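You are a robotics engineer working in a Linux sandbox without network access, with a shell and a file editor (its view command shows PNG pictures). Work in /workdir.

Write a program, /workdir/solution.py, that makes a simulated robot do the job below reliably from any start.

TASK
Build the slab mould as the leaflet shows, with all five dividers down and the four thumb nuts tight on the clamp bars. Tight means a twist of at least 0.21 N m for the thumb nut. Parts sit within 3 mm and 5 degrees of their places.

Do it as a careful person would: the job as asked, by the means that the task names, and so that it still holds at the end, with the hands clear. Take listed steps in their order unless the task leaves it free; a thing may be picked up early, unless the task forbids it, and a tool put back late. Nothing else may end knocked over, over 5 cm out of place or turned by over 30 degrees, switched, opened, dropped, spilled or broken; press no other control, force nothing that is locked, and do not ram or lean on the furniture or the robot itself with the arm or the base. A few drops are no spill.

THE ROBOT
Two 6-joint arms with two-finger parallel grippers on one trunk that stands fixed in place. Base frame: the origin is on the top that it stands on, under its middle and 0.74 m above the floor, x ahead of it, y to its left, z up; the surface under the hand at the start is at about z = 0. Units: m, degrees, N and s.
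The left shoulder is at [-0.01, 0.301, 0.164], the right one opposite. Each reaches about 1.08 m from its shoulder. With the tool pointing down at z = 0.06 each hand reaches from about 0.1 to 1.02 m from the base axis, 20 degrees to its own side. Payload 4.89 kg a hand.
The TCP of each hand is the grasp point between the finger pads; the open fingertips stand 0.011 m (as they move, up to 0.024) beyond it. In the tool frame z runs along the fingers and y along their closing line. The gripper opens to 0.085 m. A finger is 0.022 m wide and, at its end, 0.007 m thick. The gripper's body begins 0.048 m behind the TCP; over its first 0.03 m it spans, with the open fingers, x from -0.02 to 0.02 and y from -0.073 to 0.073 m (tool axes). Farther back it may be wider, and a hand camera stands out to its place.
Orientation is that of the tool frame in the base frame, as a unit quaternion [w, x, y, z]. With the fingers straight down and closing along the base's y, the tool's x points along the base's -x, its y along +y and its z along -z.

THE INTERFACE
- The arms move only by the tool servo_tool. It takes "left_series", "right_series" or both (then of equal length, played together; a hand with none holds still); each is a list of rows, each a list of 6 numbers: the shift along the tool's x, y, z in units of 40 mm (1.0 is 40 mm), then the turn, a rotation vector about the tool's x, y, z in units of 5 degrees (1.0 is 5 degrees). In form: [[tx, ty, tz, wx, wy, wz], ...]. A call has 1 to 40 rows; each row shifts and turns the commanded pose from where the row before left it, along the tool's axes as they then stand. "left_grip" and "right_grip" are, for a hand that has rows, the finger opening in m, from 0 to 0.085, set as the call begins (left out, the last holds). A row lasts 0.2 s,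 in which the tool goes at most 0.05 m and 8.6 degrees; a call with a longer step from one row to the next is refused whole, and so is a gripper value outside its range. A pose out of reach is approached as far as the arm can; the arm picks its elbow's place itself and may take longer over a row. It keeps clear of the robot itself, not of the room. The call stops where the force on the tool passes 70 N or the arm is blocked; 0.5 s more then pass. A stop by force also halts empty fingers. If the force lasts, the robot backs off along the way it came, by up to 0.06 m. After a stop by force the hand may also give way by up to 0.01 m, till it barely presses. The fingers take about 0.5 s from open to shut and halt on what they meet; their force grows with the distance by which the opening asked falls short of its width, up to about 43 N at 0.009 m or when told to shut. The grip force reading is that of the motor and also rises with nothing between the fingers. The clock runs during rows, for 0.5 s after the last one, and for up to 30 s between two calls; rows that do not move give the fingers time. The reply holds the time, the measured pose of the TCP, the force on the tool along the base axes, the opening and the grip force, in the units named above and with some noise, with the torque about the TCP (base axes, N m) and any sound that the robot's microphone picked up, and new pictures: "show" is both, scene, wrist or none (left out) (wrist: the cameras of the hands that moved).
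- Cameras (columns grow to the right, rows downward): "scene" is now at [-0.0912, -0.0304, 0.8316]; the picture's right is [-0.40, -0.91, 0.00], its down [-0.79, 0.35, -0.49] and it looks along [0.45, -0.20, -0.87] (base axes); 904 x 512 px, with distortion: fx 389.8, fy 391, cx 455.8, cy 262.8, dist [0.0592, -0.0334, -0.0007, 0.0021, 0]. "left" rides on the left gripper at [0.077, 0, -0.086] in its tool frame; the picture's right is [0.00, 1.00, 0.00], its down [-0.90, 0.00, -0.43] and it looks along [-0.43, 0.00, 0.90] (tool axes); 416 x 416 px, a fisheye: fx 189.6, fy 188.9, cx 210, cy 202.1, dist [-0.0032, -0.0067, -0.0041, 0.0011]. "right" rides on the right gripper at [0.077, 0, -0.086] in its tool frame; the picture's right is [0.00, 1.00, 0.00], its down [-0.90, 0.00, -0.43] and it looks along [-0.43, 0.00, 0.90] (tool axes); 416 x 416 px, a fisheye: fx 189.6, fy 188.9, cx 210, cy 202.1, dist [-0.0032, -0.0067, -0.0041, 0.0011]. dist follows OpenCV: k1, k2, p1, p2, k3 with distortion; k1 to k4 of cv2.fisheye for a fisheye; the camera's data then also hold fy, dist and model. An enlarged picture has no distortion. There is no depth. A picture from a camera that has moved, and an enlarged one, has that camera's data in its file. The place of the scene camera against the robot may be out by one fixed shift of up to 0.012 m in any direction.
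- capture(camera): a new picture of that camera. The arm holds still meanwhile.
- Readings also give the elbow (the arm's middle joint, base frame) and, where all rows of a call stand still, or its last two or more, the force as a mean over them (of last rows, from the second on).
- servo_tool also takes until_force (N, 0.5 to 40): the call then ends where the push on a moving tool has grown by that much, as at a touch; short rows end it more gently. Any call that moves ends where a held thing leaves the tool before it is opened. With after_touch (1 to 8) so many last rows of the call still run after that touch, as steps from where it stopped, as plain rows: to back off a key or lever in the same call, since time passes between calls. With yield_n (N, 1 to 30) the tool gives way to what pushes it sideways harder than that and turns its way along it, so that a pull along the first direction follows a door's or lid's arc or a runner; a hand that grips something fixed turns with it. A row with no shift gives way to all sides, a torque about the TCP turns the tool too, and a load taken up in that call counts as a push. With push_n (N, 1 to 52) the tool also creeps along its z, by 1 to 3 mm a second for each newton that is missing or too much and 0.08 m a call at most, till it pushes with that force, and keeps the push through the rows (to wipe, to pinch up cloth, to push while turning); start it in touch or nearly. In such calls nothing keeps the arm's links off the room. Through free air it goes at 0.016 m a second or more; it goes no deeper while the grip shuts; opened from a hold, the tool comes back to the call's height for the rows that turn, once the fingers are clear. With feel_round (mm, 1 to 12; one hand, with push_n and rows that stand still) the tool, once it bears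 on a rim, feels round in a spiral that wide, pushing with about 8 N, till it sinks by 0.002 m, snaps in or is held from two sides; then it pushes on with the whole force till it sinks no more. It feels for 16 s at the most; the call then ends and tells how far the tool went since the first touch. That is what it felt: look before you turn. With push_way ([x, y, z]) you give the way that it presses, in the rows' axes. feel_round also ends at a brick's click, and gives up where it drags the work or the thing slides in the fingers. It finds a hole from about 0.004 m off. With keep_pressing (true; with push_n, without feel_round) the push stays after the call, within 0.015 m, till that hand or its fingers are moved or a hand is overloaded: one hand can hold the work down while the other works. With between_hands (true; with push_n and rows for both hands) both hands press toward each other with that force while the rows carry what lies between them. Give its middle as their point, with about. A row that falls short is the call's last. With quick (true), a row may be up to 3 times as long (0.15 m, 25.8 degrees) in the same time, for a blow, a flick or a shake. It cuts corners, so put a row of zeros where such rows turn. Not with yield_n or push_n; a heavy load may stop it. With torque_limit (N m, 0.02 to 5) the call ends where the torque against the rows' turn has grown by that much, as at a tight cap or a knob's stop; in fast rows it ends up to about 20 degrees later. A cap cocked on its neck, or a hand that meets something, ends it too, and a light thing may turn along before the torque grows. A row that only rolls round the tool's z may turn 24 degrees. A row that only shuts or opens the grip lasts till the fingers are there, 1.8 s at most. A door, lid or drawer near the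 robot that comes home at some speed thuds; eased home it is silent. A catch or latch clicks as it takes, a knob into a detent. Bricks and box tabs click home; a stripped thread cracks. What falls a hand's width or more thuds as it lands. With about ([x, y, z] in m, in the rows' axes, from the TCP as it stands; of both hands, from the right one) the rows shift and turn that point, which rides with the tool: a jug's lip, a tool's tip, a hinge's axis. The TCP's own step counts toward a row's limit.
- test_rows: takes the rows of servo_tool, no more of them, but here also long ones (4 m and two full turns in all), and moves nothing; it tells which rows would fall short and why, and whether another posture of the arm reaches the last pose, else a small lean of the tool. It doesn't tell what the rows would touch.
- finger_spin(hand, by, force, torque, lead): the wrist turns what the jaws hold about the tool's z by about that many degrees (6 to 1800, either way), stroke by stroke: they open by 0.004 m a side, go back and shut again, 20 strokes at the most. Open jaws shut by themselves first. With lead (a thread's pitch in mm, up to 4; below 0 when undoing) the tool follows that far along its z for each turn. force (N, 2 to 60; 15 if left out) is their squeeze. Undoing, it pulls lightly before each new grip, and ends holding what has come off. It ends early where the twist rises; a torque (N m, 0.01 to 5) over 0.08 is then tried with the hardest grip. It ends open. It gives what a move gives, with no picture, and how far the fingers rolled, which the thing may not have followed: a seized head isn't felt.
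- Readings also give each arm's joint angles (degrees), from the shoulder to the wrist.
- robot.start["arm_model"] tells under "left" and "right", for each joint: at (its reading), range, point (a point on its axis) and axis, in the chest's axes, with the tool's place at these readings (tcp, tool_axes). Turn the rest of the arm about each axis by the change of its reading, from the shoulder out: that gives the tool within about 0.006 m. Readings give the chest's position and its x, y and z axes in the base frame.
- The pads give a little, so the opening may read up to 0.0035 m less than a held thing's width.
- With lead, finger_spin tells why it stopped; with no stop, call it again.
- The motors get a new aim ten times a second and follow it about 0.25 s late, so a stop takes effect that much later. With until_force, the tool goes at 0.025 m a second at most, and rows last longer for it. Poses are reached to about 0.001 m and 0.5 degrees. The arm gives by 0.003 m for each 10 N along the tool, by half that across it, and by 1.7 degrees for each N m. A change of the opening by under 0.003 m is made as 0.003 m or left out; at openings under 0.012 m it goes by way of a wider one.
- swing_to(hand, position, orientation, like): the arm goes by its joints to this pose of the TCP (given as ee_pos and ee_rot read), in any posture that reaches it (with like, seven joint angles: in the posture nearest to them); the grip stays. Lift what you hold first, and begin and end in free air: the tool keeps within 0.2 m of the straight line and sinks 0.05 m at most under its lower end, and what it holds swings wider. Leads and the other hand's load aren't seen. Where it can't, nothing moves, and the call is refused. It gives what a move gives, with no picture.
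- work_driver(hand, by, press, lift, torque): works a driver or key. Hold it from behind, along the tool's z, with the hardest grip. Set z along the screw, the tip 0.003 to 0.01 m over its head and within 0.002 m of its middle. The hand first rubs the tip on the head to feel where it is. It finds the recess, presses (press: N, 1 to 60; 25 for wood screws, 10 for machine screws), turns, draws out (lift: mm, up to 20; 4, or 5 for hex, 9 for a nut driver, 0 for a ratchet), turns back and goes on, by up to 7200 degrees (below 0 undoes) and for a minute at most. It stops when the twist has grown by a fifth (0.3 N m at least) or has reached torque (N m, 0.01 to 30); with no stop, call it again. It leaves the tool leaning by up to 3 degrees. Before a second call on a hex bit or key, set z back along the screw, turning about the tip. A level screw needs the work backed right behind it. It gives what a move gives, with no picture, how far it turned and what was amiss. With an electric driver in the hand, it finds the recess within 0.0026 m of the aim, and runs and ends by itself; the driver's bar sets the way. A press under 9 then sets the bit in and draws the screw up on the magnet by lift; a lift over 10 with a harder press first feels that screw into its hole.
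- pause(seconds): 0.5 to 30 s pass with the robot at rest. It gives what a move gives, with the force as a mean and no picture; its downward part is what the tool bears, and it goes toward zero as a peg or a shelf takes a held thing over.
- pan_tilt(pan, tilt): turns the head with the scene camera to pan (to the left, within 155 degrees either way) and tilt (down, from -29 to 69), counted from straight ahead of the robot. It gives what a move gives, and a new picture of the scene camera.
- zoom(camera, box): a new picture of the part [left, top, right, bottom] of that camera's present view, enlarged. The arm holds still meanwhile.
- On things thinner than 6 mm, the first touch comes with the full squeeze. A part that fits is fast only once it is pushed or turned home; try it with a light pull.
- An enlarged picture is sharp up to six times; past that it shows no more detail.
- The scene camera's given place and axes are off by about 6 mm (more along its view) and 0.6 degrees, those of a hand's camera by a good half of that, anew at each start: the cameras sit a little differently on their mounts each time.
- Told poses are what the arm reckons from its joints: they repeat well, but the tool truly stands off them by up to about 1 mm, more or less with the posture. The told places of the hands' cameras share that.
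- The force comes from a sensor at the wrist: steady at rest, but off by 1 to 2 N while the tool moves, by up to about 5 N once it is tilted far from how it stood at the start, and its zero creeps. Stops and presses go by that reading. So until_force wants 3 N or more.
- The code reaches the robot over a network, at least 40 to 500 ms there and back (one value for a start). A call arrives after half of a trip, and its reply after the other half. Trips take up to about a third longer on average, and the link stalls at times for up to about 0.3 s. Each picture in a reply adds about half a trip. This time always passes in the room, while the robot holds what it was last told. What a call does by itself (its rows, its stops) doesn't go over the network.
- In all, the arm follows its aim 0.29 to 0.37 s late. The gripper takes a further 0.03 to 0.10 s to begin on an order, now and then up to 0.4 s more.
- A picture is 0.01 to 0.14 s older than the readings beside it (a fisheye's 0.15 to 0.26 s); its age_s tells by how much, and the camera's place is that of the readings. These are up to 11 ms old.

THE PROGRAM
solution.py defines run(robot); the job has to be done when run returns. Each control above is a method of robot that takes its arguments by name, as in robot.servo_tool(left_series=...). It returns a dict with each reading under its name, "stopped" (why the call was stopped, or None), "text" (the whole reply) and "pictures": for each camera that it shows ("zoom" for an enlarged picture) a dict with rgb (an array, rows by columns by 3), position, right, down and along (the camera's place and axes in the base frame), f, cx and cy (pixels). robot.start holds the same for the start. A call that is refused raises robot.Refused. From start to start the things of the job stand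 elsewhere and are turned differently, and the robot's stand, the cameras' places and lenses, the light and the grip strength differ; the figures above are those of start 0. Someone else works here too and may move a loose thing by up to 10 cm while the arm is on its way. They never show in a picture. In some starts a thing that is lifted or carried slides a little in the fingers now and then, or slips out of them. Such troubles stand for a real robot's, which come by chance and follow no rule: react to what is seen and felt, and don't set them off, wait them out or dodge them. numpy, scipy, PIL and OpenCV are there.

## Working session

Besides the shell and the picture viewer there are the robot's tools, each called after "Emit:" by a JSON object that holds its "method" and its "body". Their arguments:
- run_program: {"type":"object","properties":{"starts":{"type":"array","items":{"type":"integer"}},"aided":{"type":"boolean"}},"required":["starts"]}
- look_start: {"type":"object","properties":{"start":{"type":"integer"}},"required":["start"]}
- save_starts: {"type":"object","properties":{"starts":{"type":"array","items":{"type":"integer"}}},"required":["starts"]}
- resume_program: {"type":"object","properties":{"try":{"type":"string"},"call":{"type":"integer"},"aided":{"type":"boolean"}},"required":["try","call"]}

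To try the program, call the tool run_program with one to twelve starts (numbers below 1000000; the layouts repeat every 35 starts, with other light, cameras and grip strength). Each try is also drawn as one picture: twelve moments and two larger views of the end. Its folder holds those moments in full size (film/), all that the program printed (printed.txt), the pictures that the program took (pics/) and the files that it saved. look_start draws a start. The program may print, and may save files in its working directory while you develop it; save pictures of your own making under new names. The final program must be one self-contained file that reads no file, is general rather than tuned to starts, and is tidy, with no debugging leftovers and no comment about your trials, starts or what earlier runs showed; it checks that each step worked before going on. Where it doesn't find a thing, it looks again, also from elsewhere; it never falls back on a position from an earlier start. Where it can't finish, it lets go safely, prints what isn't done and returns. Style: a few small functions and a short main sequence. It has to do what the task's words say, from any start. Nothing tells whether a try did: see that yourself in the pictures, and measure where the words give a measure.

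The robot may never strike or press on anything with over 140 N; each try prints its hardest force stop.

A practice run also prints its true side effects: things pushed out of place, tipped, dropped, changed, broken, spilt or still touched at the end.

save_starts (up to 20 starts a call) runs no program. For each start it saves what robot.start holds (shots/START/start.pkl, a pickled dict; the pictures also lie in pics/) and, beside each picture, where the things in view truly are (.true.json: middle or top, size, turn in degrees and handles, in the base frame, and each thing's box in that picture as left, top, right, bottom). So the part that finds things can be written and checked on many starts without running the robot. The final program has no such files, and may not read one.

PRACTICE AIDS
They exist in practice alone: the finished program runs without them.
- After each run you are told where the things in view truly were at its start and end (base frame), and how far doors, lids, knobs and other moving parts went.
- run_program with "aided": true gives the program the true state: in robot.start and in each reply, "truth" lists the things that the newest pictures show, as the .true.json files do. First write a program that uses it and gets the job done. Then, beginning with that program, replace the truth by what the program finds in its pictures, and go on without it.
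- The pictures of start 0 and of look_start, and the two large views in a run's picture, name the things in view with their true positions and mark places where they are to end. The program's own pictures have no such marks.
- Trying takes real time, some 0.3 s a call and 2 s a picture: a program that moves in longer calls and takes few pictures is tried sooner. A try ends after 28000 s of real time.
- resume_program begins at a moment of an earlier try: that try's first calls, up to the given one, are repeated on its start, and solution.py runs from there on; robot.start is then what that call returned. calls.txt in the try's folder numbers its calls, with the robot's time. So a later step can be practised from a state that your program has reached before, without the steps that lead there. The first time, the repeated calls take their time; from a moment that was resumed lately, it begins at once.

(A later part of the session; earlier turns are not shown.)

```bash
cd /workdir && grep "RESULT\|TROUBLE" runs/029_start16/o.txt; wc -l src/*.py; cat dev/hook.py; cat b.sh; cat x4.py 2>/dev/null || cat dev/x4.py
```

```text
RESULT long divider 0
RESULT long divider 0
RESULT long divider 0
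RESULT long divider 0
RESULT long divider 0
RESULT long divider 0
RESULT cross divider 0
RESULT cross divider 0
RESULT cross divider 0
!! TROUBLE the right arm was stopped on its way (stopped in row 2 (right hand): the held thing left the tool; the commanded pose is now the measured one)
  154 src/10_parts.py
  111 src/15_body.py
  170 src/20_fit.py
  104 src/25_find.py
  176 src/27_fallen.py
  101 src/30_arm.py
  157 src/35_bench.py
  211 src/40_plan.py
   58 src/45_look.py
  422 src/50_job.py
  140 src/55_recover.py
   61 src/60_main.py
 1865 total


# ======== dev wrapper
import sys as _sys, pickle as _pk, time as _time, traceback as _tb, os as _os
_G=globals()
_CFG=eval(open('/workdir/dev/cfg.txt').read())
class _Rec:
    def __init__(s,robot):
        s._r=robot; s.start=robot.start; s.Refused=robot.Refused; s.n=_CFG.get('call',0); s.last=robot.start
        s._f=open('rec.pkl','wb'); s._dump(('start',{'call':s.n},robot.start))
    def _dump(s,e):
        r=e[2]
        if isinstance(r,dict) and r.get('pictures'):
            r=dict(r); r['pictures']={k:dict(p,rgb=cv2.imencode('.png',p['rgb'],[cv2.IMWRITE_PNG_COMPRESSION,1])[1]) for k,p in r['pictures'].items()}
        _pk.dump((e[0],e[1],r),s._f); s._f.flush()
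    def __getattr__(s,name):
        if name.startswith('__'): raise AttributeError(name)
        def call(**k):
            s.n+=1
            if (name in('capture','zoom') or 'show' in k) and _B: _save('v%d'%s.n)
            try: r=getattr(s._r,name)(**k)
            except s._r.Refused as e:
                s._dump((name,k,str(e))); print('   #',s.n,name,'REFUSED',e); raise
            s._dump((name,k,r)); _show(s.n,name,k,r); s.last=r
            return r
        return call
def _e6(T): return '[%.1f %.1f %.1f | %.1f %.1f %.1f]'%(*T[:3,3]*1e3,*Rotation.from_matrix(T[:3,:3]).as_euler('ZYX',degrees=True))
def _show(n,name,k,r):
    x={a:b for a,b in r.items() if not a.startswith(('left_','right_','left joints','right joints','chest','head','stops so far','stopped in')) and a not in('text','stopped','time_s','truth','pictures')}
    if name in('capture','zoom','test_rows','pan_tilt'): print('   #',n,name,x or ''); return
    for side in ('left','right'):
        if side+'_series' in k or k.get('hand')==side:
            o=' '.join('%s=%s'%(a.replace(side+'_',''),round(b,4) if isinstance(b,float) else b) for a,b in k.items() if 'series' not in a and a not in('hand',)).replace('show=wrist','LOOK')
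            w,a,b,c=r[side+'_ee_rot'];T=frame(Rotation.from_quat([a,b,c,w]).as_matrix(),r[side+'_ee_pos'])@TOOL
            print('   #',n,'t%.0f'%r['time_s'],side[0].upper(),len(k.get(side+'_series',[])),o,_e6(T),'F',*r.get(side+'_mean force',r[side+'_wrist_force']),'M',*r[side+'_moment'],'w%.1f'%(r[side+'_gripper_width']*1e3),('STOP '+r['stopped'].split('): ')[-1].split(';')[0][:70].replace('the force on the tool changed by as much as was asked','touch')) if r['stopped'] else '',('EXTRA '+str(x)) if x else '')
_B=[];_CK=[None];_none=None
class _P(_pk.Pickler):
    def persistent_id(s,o):
        if isinstance(o,_Rec): return 'robot'
        if type(o).__name__=='function' and o.__name__=='<lambda>': return '_none'
        if isinstance(o,Kind): return ([k for k,v in _G.items() if v is o]+['LYING[%s]'%k for k,v in _G.items() if v is o.standing])[0]
        if isinstance(o,type) and _G.get(o.__name__) is o: return o.__name__
        if isinstance(o,np.ndarray) and o.size>1e5 and not (s.full and o.shape==GRID_SHAPE): return 'big'
def _save(tag):
    import io
    f=io.BytesIO();p=_P(f);p.full=tag[0]=='c';p.dump(_B[0])
    if _CK[0] is None:_CK[0]=open('ck.pkl','wb')
    _pk.dump((tag,__import__('zlib').compress(f.getvalue(),1)),_CK[0]);_CK[0].flush()
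def _load(run,tag,robot=None):
    import io,glob,zlib
    f=open(glob.glob(f'/workdir/runs/{run}*/ck.pkl')[0],'rb')
    while True:
        t,d=_pk.load(f)
        if t==tag: break
    u=_pk.Unpickler(io.BytesIO(zlib.decompress(d)));u.persistent_load=lambda n:robot if n=='robot' else np.ones(GRID_SHAPE) if n=='big' else eval(n,_G)
    return u.load()
def _fmt(a):
    if isinstance(a,Kind): return a.name
    if isinstance(a,Part): return a.kind.name+_e6(a.pose)
    if isinstance(a,Arm): return a.side
    if isinstance(a,Plan): return 'plan %.1f slot%d turn%d %s'%(a.cost,a.slot,a.turn,_fmt(a.grip))
    if isinstance(a,Grip): return 'grip %.1f %s %s hand%s o%.0f'%(a.cost,a.arm.side,_fmt(a.part),_e6(a.hand),a.opening*1e3)
    if isinstance(a,np.ndarray) and a.shape==(4,4): return _e6(a)
    if isinstance(a,(float,np.floating)): return '%.3f'%a
    if isinstance(a,(int,str,bool,np.bool_)): return str(a)
    return ''
def _trace(owner,name,before=None,after=None):
    if not (name in owner if isinstance(owner,dict) else hasattr(owner,name)): return
    f=owner[name] if isinstance(owner,dict) else getattr(owner,name)
    def g(*a,**k):
        if before: before(*a)
        r=f(*a,**k)
        if after: after(r,*a)
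        return r
    owner.__setitem__(name,g) if isinstance(owner,dict) else setattr(owner,name,g)
def _say(name): return lambda *a:print('>',name,*[s for s in map(_fmt,a) if s])
class _Done(BaseException): pass
def _step(b,kind):
    n=b.arms[0].robot.n;print('=====',kind.name,'call',n,'t',b.readings['time_s'],'cpu %.0f'%_time.process_time());_save('c%d'%n)
    if _CFG.get('stop')==kind.name or _CFG.get('stop')=='lost' and not b.lost: raise _Done
def _stock(r,b,*a):
    print('  room',*[_e6(T) for T,_ in b.room]);print('  base',_e6(b.base.pose),'clutter',(b.clutter==0).sum())
    for k in ORDER: print('  stock',k.name,*[_e6(p.pose) for p in b.loose(k)])
def _install():
    for n in 'inspect take build_in calibrate look_round set_down slide move_aside back_off put_aside wiggle recover hand_over drag_clear look_about'.split(): _trace(_G,n,_say(n))
    _trace(_G,'add_part',_step);_trace(Bench,'take_stock',None,_stock)
    _trace(_G,'calibrate',None,lambda r,b,a:print('  mount',_e6(a.mount),_e6(b.base.pose)))
    _trace(_G,'fit',None,lambda r,*a:_G.__setitem__('_share',r[1]))
    _trace(_G,'locate',None,lambda r,*a:_G.__setitem__('_share',r[1]))
    _trace(_G,'measure_hold',None,lambda r,a,*v:print('      hold',_e6(a.hold),'%.2f'%_share))
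    _trace(_G,'nudge',lambda a,h,g:print('      err',_e6(inv(g)@h@a.hold)))
    _trace(Bench,'confirm',None,lambda r,b,v,p,*a:print('      confirm',_fmt(p),'%.2f'%_share))
    _trace(Bench,'measure_mould',None,lambda r,b,*a:print('      mould %.2f'%r,_e6(b.base.pose),*['%s%d(%.1f %.1f %.1f)'%(p.kind.name[0],p.slot,*(inv(SEATS[p.kind][p.slot])@p.seat)[:2,3]*1e3,wrap(yaw_of(inv(SEATS[p.kind][p.slot])@p.seat),180)) for p in b.built() if p.kind in(SIDE,END,LONG)]))
    _trace(_G,'press_home',None,lambda r,*a:print('excess %.1f'%(r*1e3)));_trace(_G,'spin_tight',None,lambda r,*a:print('tight',r))
    _trace(_G,'resting',None,lambda r,*a:print('      found',r[0].name,(r[0].size*1e3).round(),r[0] is NUT_ON_HEAD,_e6(r[1])))
    _lk=likeliest
    def lk(found,near,least):
        found=list(found);print('      cands',*['%.2f%s t%.0f'%(s,(T[:3,3]*1e3).round(),tilt_of(T)) for s,T in sorted(found,key=lambda f:-f[0])[:5]]);return _lk(found,near,least)
    _G['likeliest']=lk
    _trace(Trouble,'__init__',lambda s,*a:print('!! TROUBLE',*a))
    if 'code' in _CFG: exec(open('/workdir/dev/'+_CFG['code']).read(),_G)
_run=run
def run(robot):
    out=_sys.stdout; _sys.stdout=open('o.txt','w',buffering=1)
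    np.set_printoptions(precision=2,suppress=True,linewidth=200)
    R=_Rec(robot);_install();init=Bench.__init__
    def make(b,robot):
        if 'call' in _CFG:
            b.__dict__.update(_load(_CFG['run'],_CFG.get('tag','c')+str(_CFG['call']),R).__dict__);_G['get_ready']=lambda b:None
            if 'clutter' in _CFG: b.clutter=_load(_CFG['run'],'c%d'%_CFG['clutter']).clutter
            for a in b.arms: a.__dict__.setdefault('errand',None)
            b.__dict__.setdefault('lost',[]);b.__dict__.setdefault('setbacks',0)
        else: init(b,robot)
        _B.append(b)
    Bench.__init__=make
    try: _run(R)
    except _Done: pass
    except Exception: print(_tb.format_exc()); print(_tb.format_exc()[-300:],file=out)
    print('END t',_B[0].readings['time_s'],'cpu %.0f'%_time.process_time())
    _sys.stdout=out
#!/bin/sh
# usage: b.sh "dict(stop='thumb nut',run='017',call=12)"
cd /workdir; echo "${1:-dict()}" > dev/cfg.txt; cat src/*.py dev/hook.py > solution.py; cp solution.py dev/core.py; python3 -c "import solution" && rm -rf __pycache__
def _run(robot):
    b=Bench(robot)
    for k in (LONG,CROSS):
        part=max(b.loose(k),key=lambda p:p.pose[1,3]*(1 if k is LONG else -1))
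        for i in range(6):
            try:
                move_aside(b,part,keep_out=[part.box] if i%2 else [])
                a=min(b.arms,key=lambda a:a.aim[2,3]);a.look();T=a.readings['truth'];T=T['things'] if isinstance(T,dict) else T
                t=min([t for t in T if t['name']==k.name],key=lambda t:norm(t['centre']-part.pose[:3,3]));print('RESULT',k.name,t['tilt'])
                if t['tilt']>20:
                    b.lose(part)
                    for _ in range(4):
                        if b.lost: recover(b,part)
            except Trouble: back_off(b);break
```

```bash
cd /workdir && cat src/0*.py src/10*.py src/15*.py src/20*.py
```

```text
"""Build the slab mould: side boards, end boards, dividers, clamp bars, thumb nuts.

Lengths are in metres and angles in degrees. A pose is a 4 x 4 matrix in the robot's base frame. A part's own
frame lies in the middle of its underside, x along it and z up. A hand's frame is its tool frame turned so that
z points up when the fingers point down; its camera then sits on the -x side.
"""
import itertools
from collections import namedtuple
from functools import cached_property

import cv2
import numpy as np
from numpy.linalg import inv, norm
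from scipy.ndimage import distance_transform_edt
from scipy.optimize import linear_sum_assignment
from scipy.spatial.transform import Rotation

MM = 1e-3


# ---------------------------------------------------------------- poses

def pose(x=0., y=0., z=0., yaw=0., pitch=0., roll=0.):
    (ca, cb, cc), (sa, sb, sc) = np.cos(np.radians([yaw, pitch, roll])), np.sin(np.radians([yaw, pitch, roll]))
    return np.array([[ca * cb, ca * sb * sc - sa * cc, ca * sb * cc + sa * sc, x],
                     [sa * cb, sa * sb * sc + ca * cc, sa * sb * cc - ca * sc, y],
                     [-sb, cb * sc, cb * cc, z],
                     [0., 0., 0., 1.]])


def frame(axes, origin):
    T = np.eye(4)
    T[:3, :3], T[:3, 3] = axes, origin
    return T


def apply(T, points):
    return np.asarray(points) @ T[:3, :3].T + T[:3, 3]


def raised(T, dz):
    return pose(z=dz) @ T


def yaw_of(T):
    return np.degrees(np.arctan2(T[1, 0], T[0, 0]))


def tilt_of(T):
    return np.degrees(np.arccos(np.clip(T[2, 2], -1, 1)))


def wrap(angle, period=360):
    return (angle + period / 2) % period - period / 2


def gap(A, B):
    """Distance and angle between two poses."""
    return norm(A[:3, 3] - B[:3, 3]), np.degrees(Rotation.from_matrix(A[:3, :3].T @ B[:3, :3]).magnitude())


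# ---------------------------------------------------------------- the parts

def strokes(corners, step=7, closed=True):
    """A polygon (mm) cut into short strokes of five points each (m)."""
    corners, out = np.array(corners, float), []
    for a, b in zip(corners, np.roll(corners, -1, 0) if closed else corners[1:]):
        n = max(1, round(norm(b - a) / step))
        out += [a + (b - a) * ((i + np.linspace(.2, .8, 5)) / n)[:, None] for i in range(n)]
    return np.array(out) * MM


def ring(x, y, z, radius, count=12):
    turn = (np.arange(count)[:, None] + np.linspace(.2, .8, 5)) * 2 * np.pi / count
    return np.stack([x + radius * np.cos(turn), y + radius * np.sin(turn), z + 0 * turn], -1) * MM


def top_face(length, width, z, grooves=()):
    """Outline of a top face with grooves (x, width, depth) in its +y side."""
    x, y = length / 2, width / 2
    corners = [(x, -y, z), (-x, -y, z), (-x, 0, z), (-x, y, z)]
    for at, wide, deep in grooves:
        a, b = at - wide / 2, at + wide / 2
        corners += [(a, y, z), (a, y - deep, z), (b, y - deep, z), (b, y, z)]
    return strokes(corners + [(x, y, z), (x, 0, z)])


def divider_top(length, slots=()):
    """The upper edge of a divider, whose corners are chamfered."""
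    stops = [2 - length / 2, *(x + side for x in slots for side in (-4.3, 4.3)), length / 2 - 2]
    return ([strokes([(a, y, 44), (b, y, 44)], closed=False) for a, b in zip(stops[::2], stops[1::2]) for y in (-1.5, 1.5)]
            + [strokes([(x, -1.5, 42), (x, 1.5, 42)], 1.5, closed=False) for x in (-length / 2, length / 2)])


class Kind:
    """A kind of part: how many there are, their size, their tint and the edges by which they are known."""

    def __init__(self, name, count, size, tint, edges, foot=0):
        self.name, self.count, self.tint, self.edges = name, count, tint, np.concatenate(edges)
        self.size, self.foot = np.array(size) * MM, foot * MM
        self.length, self.width, self.height = self.size
        self.standing = self

    def box(self, T):
        return T @ pose(z=self.height / 2), self.size / 2


class Fallen(Kind):
    """A kind of part as it lies when it has fallen over. step is the pose in its frame that a quarter turn makes level,
    and righted the kind that it then is."""

    def __init__(self, righted, size, step):
        super().__init__(righted.name, 0, size / MM, righted.tint, [righted.edges])
        self.righted, self.step, self.standing = righted, step, righted.standing


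SIDE_GROOVES = [(-123, 13.6, 4.8), (-58.5, 4.6, 3.8), (0, 4.6, 3.8), (58.5, 4.6, 3.8), (123, 13.6, 4.8)]
BASE = Kind("base", 1, (300, 232, 16), "pale", [top_face(299.3, 231.3, 16)])
SIDE = Kind("side board", 2, (286, 26, 50), "wood",
            [top_face(286, 26, 50, SIDE_GROOVES), ring(-123, -2, 50, 4.8), ring(123, -2, 50, 4.8)])
END = Kind("end board", 2, (176, 12, 50), "wood", [top_face(176, 12, 50, [(-28, 4.6, 3.8), (28, 4.6, 3.8)])])
LONG = Kind("long divider", 2, (240, 3, 44), "pale", divider_top(240, (-58.5, 0, 58.5)), foot=6)
CROSS = Kind("cross divider", 3, (174, 3, 44), "blue", divider_top(174), foot=6)
BAR = Kind("clamp bar", 2, (226, 24, 12), "brown", [top_face(226, 24, 12), ring(-99, 0, 12, 4.8), ring(99, 0, 12, 4.8)])
NUT = Kind("thumb nut", 4, (30, 30, 17), "dark", [ring(0, 0, 17, 14.6, 24), ring(0, 0, 17, 4.6, 16)])
ORDER = (SIDE, END, LONG, CROSS, BAR, NUT)

LYING = {kind: Fallen(kind, kind.size[[0, 2, 1]], pose(0, -kind.height / 2, kind.width / 2, roll=-90)) for kind in ORDER[:-1]}
KNOB = .011    # the height of the middle of a nut's knob
NUT_ON_SIDE = Fallen(NUT, NUT.size[::-1], pose(-KNOB, 0, .015, pitch=90))
NUT_ON_HEAD = Fallen(NUT_ON_SIDE, NUT.size, pose(-.015, 0, NUT.height - KNOB, pitch=90))
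SLOTS = {LONG: [(x, 0, .033) for x in (-.0585, 0, .0585)], CROSS: [(x, 0, .011) for x in (-.028, .028)]}
STUD_TOP, RIM = .092, .066
LEAD, TWIST = 1.25, .3    # the studs' pitch in mm, and the N m to which the nuts are tightened
STUDS = np.array([(x, y, 0.) for x in (-.123, .123) for y in (-.099, .099)])
SEATS = {SIDE: [pose(0, -.097, .016), pose(0, .097, .016, 180)],
         END: [pose(-.123, 0, .016, -90), pose(.123, 0, .016, 90)],
         LONG: [pose(0, y, .016) for y in (-.028, .028)],
         CROSS: [pose(x, 0, .016, 90) for x in (0, -.0585, .0585)],
         BAR: [pose(x, 0, RIM, 90) for x in (-.123, .123)],
         NUT: [pose(x, y, .078) for x, y, _ in STUDS]}


class Part:
    def __init__(self, kind, T):
        self.kind, self.pose = kind, T
        self.slot = None    # which of its kind's seats it has taken
        self.seat = None    # its pose on the base, once it is built in

    @property
    def box(self):
        return self.kind.box(self.pose)


# ---------------------------------------------------------------- the robot's body as balls

TIP = 25 * MM    # how far nearly shut fingers reach below the hand's origin
PAD = 9.4 * MM    # half the width of a finger's pad
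EYE = np.array([-.077, 0, .086])    # the camera in the hand's frame
NO_LOAD = np.empty((0, 4))
POLE = np.array([(0, 0, .04, .052)] + [(-.22 * max(0, z - .1), 0, z, .032) for z in np.arange(.09, .7, .04)]
                + [(-.1, 0, .82, .1)])


def shortening(opening):
    """How much less far the fingers reach when they are open."""
    return .012 * (opening / .085) ** 2.5


def hand_balls(opening):
    """Balls (x, y, z, radius) that fill the gripper, in the hand's frame; the last two are its camera."""
    w, up = opening / 2 / MM, shortening(opening) / MM
    finger = [(x, w + 3.5, up - 20.5, 4.5) for x in (-7, 0, 7)]
    finger += [(x, w + 6.5, up + z, 7.5) for x in (-5, 5) for z in (-12, 0, 12)]
    finger += [(x, y, z, 13) for x in (-6, 6) for y, z in ((w + 20, up + 27), (w / 2 + 36, 50), (w / 5 + 49, 71))]
    finger += [(x, w * .7 + 7, 40, 14) for x in (-9, 9)]
    rest = [(0, 0, 76, 36), (0, 0, 110, 46), (0, 0, 150, 46), (0, 0, 195, 48), (0, 0, 242, 58),
            (-83, 0, 104, 22), (-55, 0, 125, 22)]
    return np.array([(x, s * y, z, r) for s in (-1, 1) for x, y, z, r in finger] + rest) * MM


def part_balls(kind, margin=.005):
    """Balls that fill a part and a margin round it, in its own frame."""
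    r = max(kind.width / 2, .008)
    xs = np.linspace(-1, 1, 1 + int(kind.length / .032) * 2) * (kind.length / 2 - r)
    zs = (.008, kind.height - .008) if kind.height > .02 else (kind.height / 2,)
    return np.array([(x, 0, z, r + margin) for x in xs for z in zs])


def carried(T, balls):
    """Balls of a moving frame at each of its poses."""
    T = np.asarray(T)
    centres = balls[:, :3] @ np.swapaxes(T[..., :3, :3], -1, -2) + T[..., None, :3, 3]
    return np.concatenate([centres, balls[:, 3:] + 0 * centres[..., :1]], -1)


def ball_overlap(a, b):
    """How deep two sets of balls cut into each other, for each pose."""
    square = (a[..., None, :3] ** 2).sum(-1) + (b[..., None, :, :3] ** 2).sum(-1)
    apart = np.sqrt(abs(square - 2 * a[..., :3] @ np.swapaxes(b[..., :3], -1, -2)))
    return (a[..., None, 3] + b[..., None, :, 3] - apart).max((-1, -2))


def box_overlap(balls, boxes):
    """How deep balls cut into boxes (pose, half size), for each pose."""
    deepest = np.full(len(balls), -1.)
    low, high = (balls[..., :3] - balls[..., 3:]).min(0), (balls[..., :3] + balls[..., 3:]).max(0)
    for T, half in boxes:
        extent = abs(T[:3, :3]) @ half + .05
        near = balls[:, ((low < T[:3, 3] + extent) & (high > T[:3, 3] - extent)).all(1)]
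        out = abs((near[..., :3] - T[:3, 3]) @ T[:3, :3]) - half
        apart = np.sqrt((np.maximum(out, 0) ** 2).sum(-1)) + np.minimum(out.max(-1), 0)
        deepest = np.maximum(deepest, (near[..., 3] - apart).max(-1, initial=-1))
    return deepest


class Linkage:
    """Where an arm's links are for given poses of its hand, with the elbow up."""

    def __init__(self, shoulder):
        self.shoulder, self.sign = shoulder, -np.sign(shoulder[1])
        self.column = np.array([(*shoulder - [0, 0, drop], .086) for drop in (0, .05, .1, .15)])

    def heading(self, hands):
        wrist = hands[..., :3, 3] + .242 * hands[..., :3, 2] - self.shoulder
        aside = np.arcsin(np.minimum(1, .127 / norm(wrist[..., :2], axis=-1)))
        return np.degrees(np.arctan2(wrist[..., 1], wrist[..., 0]) - self.sign * aside)

    def twist(self, hands):
        """How far the hand is turned against the arm."""
        return wrap(np.degrees(np.arctan2(hands[..., 1, 0], hands[..., 0, 0])) - self.heading(hands))

    def links(self, hands):
        """Balls of the wrist, of the forearm and of the upper arm, and how far each pose is out of range."""
        turn = np.radians(self.heading(hands))
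        ahead = np.stack([np.cos(turn), np.sin(turn), 0 * turn], 1)
        aside = self.sign * np.cross([0, 0, 1], ahead)
        wrist = hands[:, :3, 3] + .242 * hands[:, :3, 2]
        pin = self.sign * np.cross(aside, hands[:, :3, 2])
        pin /= norm(pin, axis=1)[:, None] + 1e-9
        corner = wrist - .1 * pin
        end = corner - .127 * aside
        span = norm(end - self.shoulder, axis=1)
        rise = (np.arctan2(end[:, 2] - self.shoulder[2], ((end - self.shoulder) * ahead).sum(1))
                + np.arccos(np.clip((.425 ** 2 + span ** 2 - .392 ** 2) / (.85 * span), -1, 1)))
        upper = ahead * np.cos(rise)[:, None] + np.outer(np.sin(rise), [0, 0, 1])
        elbow, top = self.shoulder + .425 * upper, self.shoulder + .137 * aside
        roll = np.degrees(np.arccos(np.clip((pin * hands[:, :3, 0]).sum(1), -1, 1)))
        excess = np.max([span - .808, .125 - span, .165 - norm((wrist - self.shoulder)[:, :2], axis=1),
                         (roll - 168) * 2 * MM], 0)
        groups = ([(wrist - .05 * pin, .05), (corner, .058), (corner - .045 * aside, .058), (end + .04 * aside, .058)],
                  [(end + (elbow - end) * s, .062 + .015 * s) for s in np.linspace(0, 1, 7)],
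                  [(top + upper * s, .088) for s in (0, .03, .06, .1, .15, .22, .32, .425)])
        return *[np.stack([np.c_[c, r + 0 * span] for c, r in group], 1) for group in groups], excess

    def balls(self, hands, opening, load=NO_LOAD):
        """The balls of load, hand and arm at each pose, and how far the arm there is in its own way."""
        hands = np.asarray(hands)
        wrist, forearm, upper, excess = self.links(hands)
        outer = np.concatenate([carried(hands, np.r_[load, hand_balls(opening)]), wrist], 1)
        every = np.concatenate([outer, forearm, upper], 1)
        return every, np.max([excess, ball_overlap(outer, upper) + .008, ball_overlap(outer, self.column) + .008,
                              ball_overlap(every, POLE) + .005], 0)


# ---------------------------------------------------------------- fitting edges in a picture

def camera_pose(picture):
    axes = np.array([picture["right"], picture["down"], picture["along"]]).T
    return frame(Rotation.from_matrix(axes).as_matrix(), picture["position"])


def hidden(eye, points, boxes):
    """Which points lie behind one of the boxes (pose, half size), seen from the eye."""
    out = np.zeros(len(points), bool)
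    for T, half in boxes:
        start, half = apply(inv(T), eye), half - .4 * MM
        way = apply(inv(T), points) - start + 1e-12
        a, b = (-half - start) / way, (half - start) / way
        enter, leave = np.minimum(a, b).max(1), np.maximum(a, b).min(1)
        out |= (enter < leave) & (enter < 1) & (leave > 0)
    return out


class View:
    """A picture of a hand camera, with the pose of the hand and the balls of the robot that may block it."""

    def __init__(self, picture, arm):
        self.lens, self.arm, self.rgb = picture, arm, picture["rgb"]
        self.hand = frame((camera_pose(picture) @ inv(arm.bracket))[:3, :3], arm.pose[:3, 3])
        self.told = self.hand @ arm.bracket
        self.body = np.concatenate([arm.body(), arm.other.body()])
        self.image = cv2.GaussianBlur(255 * (self.rgb.astype(np.float32) / 255 + .02) ** .7, (0, 0), .6)

    @property
    def camera(self):
        return self.told @ self.arm.mount

    @cached_property
    def clear(self):
        """The pixels that show something other than the robot."""
        lens, size = self.lens, self.rgb.shape[1::-1]
        u, v = np.meshgrid(*[np.arange(1.5, n, 4) for n in size])
        x, y = (u - lens["cx"]) / lens["f"], (v - lens["cy"]) / lens.get("fy", lens["f"])
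        r = np.hypot(x, y) + 1e-9
        off = r if lens.get("model") == "fisheye" else np.arctan(r)
        rays = np.stack([x / r * np.sin(off), y / r * np.sin(off), np.cos(off)], -1)
        balls = carried(inv(self.told), self.body)
        balls = balls[norm(balls[:, :3], axis=1) > balls[:, 3] + .03]
        blocked = (rays @ balls[:, :3].T > np.sqrt((balls[:, :3] ** 2).sum(1) - balls[:, 3] ** 2)).any(-1)
        return np.pad(cv2.resize(np.float32(blocked | (off > 1.05)), size)[2:-2, 2:-2] < .3, 2)

    @cached_property
    def tints(self):
        """For each tint, how strongly each pixel shows it, with the grey table as the measure."""
        colour = np.log(cv2.GaussianBlur(self.rgb.astype(np.float32), (0, 0), .7) + 10)
        table = self.from_above(colour, pose(.38, self.told[1, 3]), .01, 32).reshape(-1, 3)
        table = table[table[:, 1] >= np.nanpercentile(table[:, 1], 15)]
        table = table[np.argsort(table[:, 0] - table[:, 2])[len(table) // 10:len(table) * 4 // 10 + 1]]
        red, light, blue = np.moveaxis(colour - table.mean(0), -1, 0)
        warm = red - blue
        return {"pale": 3 * light - 3 * np.minimum(abs(warm - .18), .6),
                "white": (3 * light + 1) * (abs(warm - .18) < .33),
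                "wood": np.clip(5 * warm - .8, 0, 1) * np.clip(2.5 + 3 * light, .8, 4),
                "brown": np.clip(7 * (red - light), 0, 2.2) * np.clip(3 * light + 4.5, 0, 1),
                "blue": np.clip(-5 * warm - .3, 0, 1) * np.clip(3 + 2 * light, 1, 4),
                "dark": -2.5 * light - 4 * np.maximum(abs(warm - .15) - .4, 0),
                "coloured": np.float32((abs(warm - .03) > .33) & (light > -1.1))}

    def pixels(self, points):
        """Pixels of points in the camera's frame."""
        lens, (x, y, z) = self.lens, np.moveaxis(points, -1, 0)
        if lens.get("model") == "fisheye":
            r = np.hypot(x, y) + 1e-12
            t = np.arctan2(r, z)
            scale = np.where(t < 1.1, t * np.polyval([*lens["dist"][::-1], 1], t * t), 9) / r
        else:
            scale = 1 / np.maximum(z, 1e-3)
        return np.stack([lens["f"] * x * scale + lens["cx"], lens.get("fy", lens["f"]) * y * scale + lens["cy"]], -1)

    def project(self, points):
        return self.pixels(apply(inv(self.camera), points))

    def sample(self, image, points):
        """The image's values where it shows the points; NaN where those are out of sight."""
        u, v = np.clip(np.round(self.project(points)), 0, np.array(self.rgb.shape[1::-1]) - 1).astype(int).T
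        return np.where(self.clear[v, u], image[v, u], np.nan)

    def sees(self, points, boxes=()):
        return (self.sample(self.clear, points) == 1) & ~hidden(self.camera[:3, 3], points, boxes)

    def from_above(self, image, T, cell, count):
        """The image laid on the x-y plane of T, count cells to each side; NaN where that is out of sight."""
        x, y = np.meshgrid(*[np.arange(-count, count + 1) * cell] * 2)
        uv = np.float32(self.project(apply(T, np.stack([x, y, 0 * x], -1))))
        plan = cv2.remap(image, uv, None, cv2.INTER_LINEAR)
        plan[cv2.remap(np.uint8(self.clear), uv, None, cv2.INTER_NEAREST) == 0] = np.nan
        return plan

    def contrast(self, uv, reach):
        """Normals of strokes (pixels), steps across them and the colour change at each step."""
        along = uv[:, -1] - uv[:, 0]
        normal = along[:, ::-1] * [1, -1] / (norm(along, axis=1)[:, None] + 1e-9)
        steps = np.arange(-np.ceil(reach) - 1, np.ceil(reach) + 1.1, .5)
        grid = (uv[:, :, None] + normal[:, None, None] * steps[:, None]).astype(np.float32)
        colour = cv2.remap(self.image, grid.reshape(-1, len(steps), 2), None, cv2.INTER_CUBIC,
                           borderMode=cv2.BORDER_REPLICATE).reshape(len(uv), 5, len(steps), 3).mean(1)
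        return normal, steps[1:-1], norm(colour[:, 2:] - colour[:, :-2], axis=2)

    def nearest_edges(self, uv, reach):
        """For strokes (pixels): the edge point that lies across each, its normal, and whether there is one."""
        normal, steps, change = self.contrast(uv, reach)
        a, b, c = change[:, :-2], change[:, 1:-1], change[:, 2:]
        worth = (b >= a) * (b > c) * (b > 4) * np.sqrt(b) * np.exp(-1.5 * (steps[1:-1] / reach) ** 2)
        best = np.arange(len(uv)), worth.argmax(1)
        a, b, c = a[best], b[best], c[best]
        shift = steps[1:-1][best[1]] + .25 * np.clip((a - c) / (a - 2 * b + c - 1e-6), -2, 2)
        return uv[:, 2] + normal * shift[:, None], normal, worth[best] > 0


def refine(looks, spread, reaches, start=None):
    """Robust least squares on edges. A look is a view with a function from the unknowns to strokes in its camera's
    frame. Returns the unknowns and, for each stroke, whether it ends up on an edge."""
    spread = np.array(spread, float)
    x = np.zeros(len(spread)) if start is None else start / spread
    for reach in reaches:
        found = [view.nearest_edges(view.pixels(model(x * spread)), reach) for view, model in looks]
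        there = np.concatenate([f[2] for f in found])

        def misses(at):
            return np.concatenate([((view.pixels(model(at * spread)[:, 2]) - point) * normal).sum(1)
                                   for (view, model), (point, normal, _) in zip(looks, found)])
        miss = misses(x)
        slope = np.array([(misses(x + e * 1e-3) - miss) * 1e3 for e in np.eye(len(x))]).T
        there &= abs(slope).max(1) < 1e3
        step, scale = np.zeros(len(x)), max(.5, reach / 3)
        for _ in range(6):
            weight = there / (1 + ((miss + slope @ step) / scale) ** 2) / scale ** 2
            step = -np.linalg.solve(slope.T @ (slope * weight[:, None]) + np.eye(len(x)), slope.T @ (weight * miss) + x)
        x = x + step
    return x * spread, there & (abs(miss + slope @ step) < 1.2)


def sweep(view, model, spans):
    """Try a grid of the unknowns within their spans and return the point with the most edge under the strokes."""
    uv = view.pixels(model(np.zeros(len(spans))))
    flow = np.array([(view.pixels(model(e * 1e-3)[:, 2]) - uv[:, 2]) * 1e3 for e in np.diag(spans)])
    keep = abs(flow).max((0, 2)) < 1e3
    uv, flow = uv[keep], flow[:, keep]
    normal, steps, change = view.contrast(uv, min(70, norm(flow, axis=2).sum(0).max()))
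    flow = (flow * normal).sum(2)
    counts = np.clip(np.ceil(np.percentile(abs(flow), 98, axis=1) / 1.2), 0, 18).astype(int)
    grid = np.array(list(itertools.product(*[np.arange(-n, n + 1) / max(n, 1) for n in counts])), np.float32)
    worth = cv2.blur(change / (change + 25), (3, 1))
    index = np.clip((grid @ flow.astype(np.float32) - np.float32(steps[0])) * 2 + .5, 0, len(steps) - 1).astype(int)
    score = worth[np.arange(len(uv)), index].sum(1) - .3 * (grid ** 2).sum(1)
    return grid[score.argmax()] * spans


def fit(views, edges, T, spread, boxes=(), search=None, reaches=(6, 4, 2, 2)):
    """Pose near T that lays the edges on the pictures, and the share of them that is borne out. spread says how far
    each of x, y, z, yaw, pitch and roll may be out; search gives spans to be tried through first."""
    names, looks = list(spread), []
    for view in views:
        shown = edges[view.sees(apply(T, edges[:, 2]), boxes)]
        if len(shown) >= 6:
            looks.append((view, lambda x, shown=shown, start=inv(view.camera) @ T:
                          apply(start @ pose(**dict(zip(names, x))), shown)))
    if not looks:
        return T, 0.
    start = sweep(*looks[0], np.array([search.get(name, 0.) for name in names])) if search else None
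    x, good = refine(looks, list(spread.values()), (3, 2, 2) if search else reaches, start)
    return T @ pose(**dict(zip(names, x))), good.mean()

cat: 'src/0*.py': No such file or directory
```

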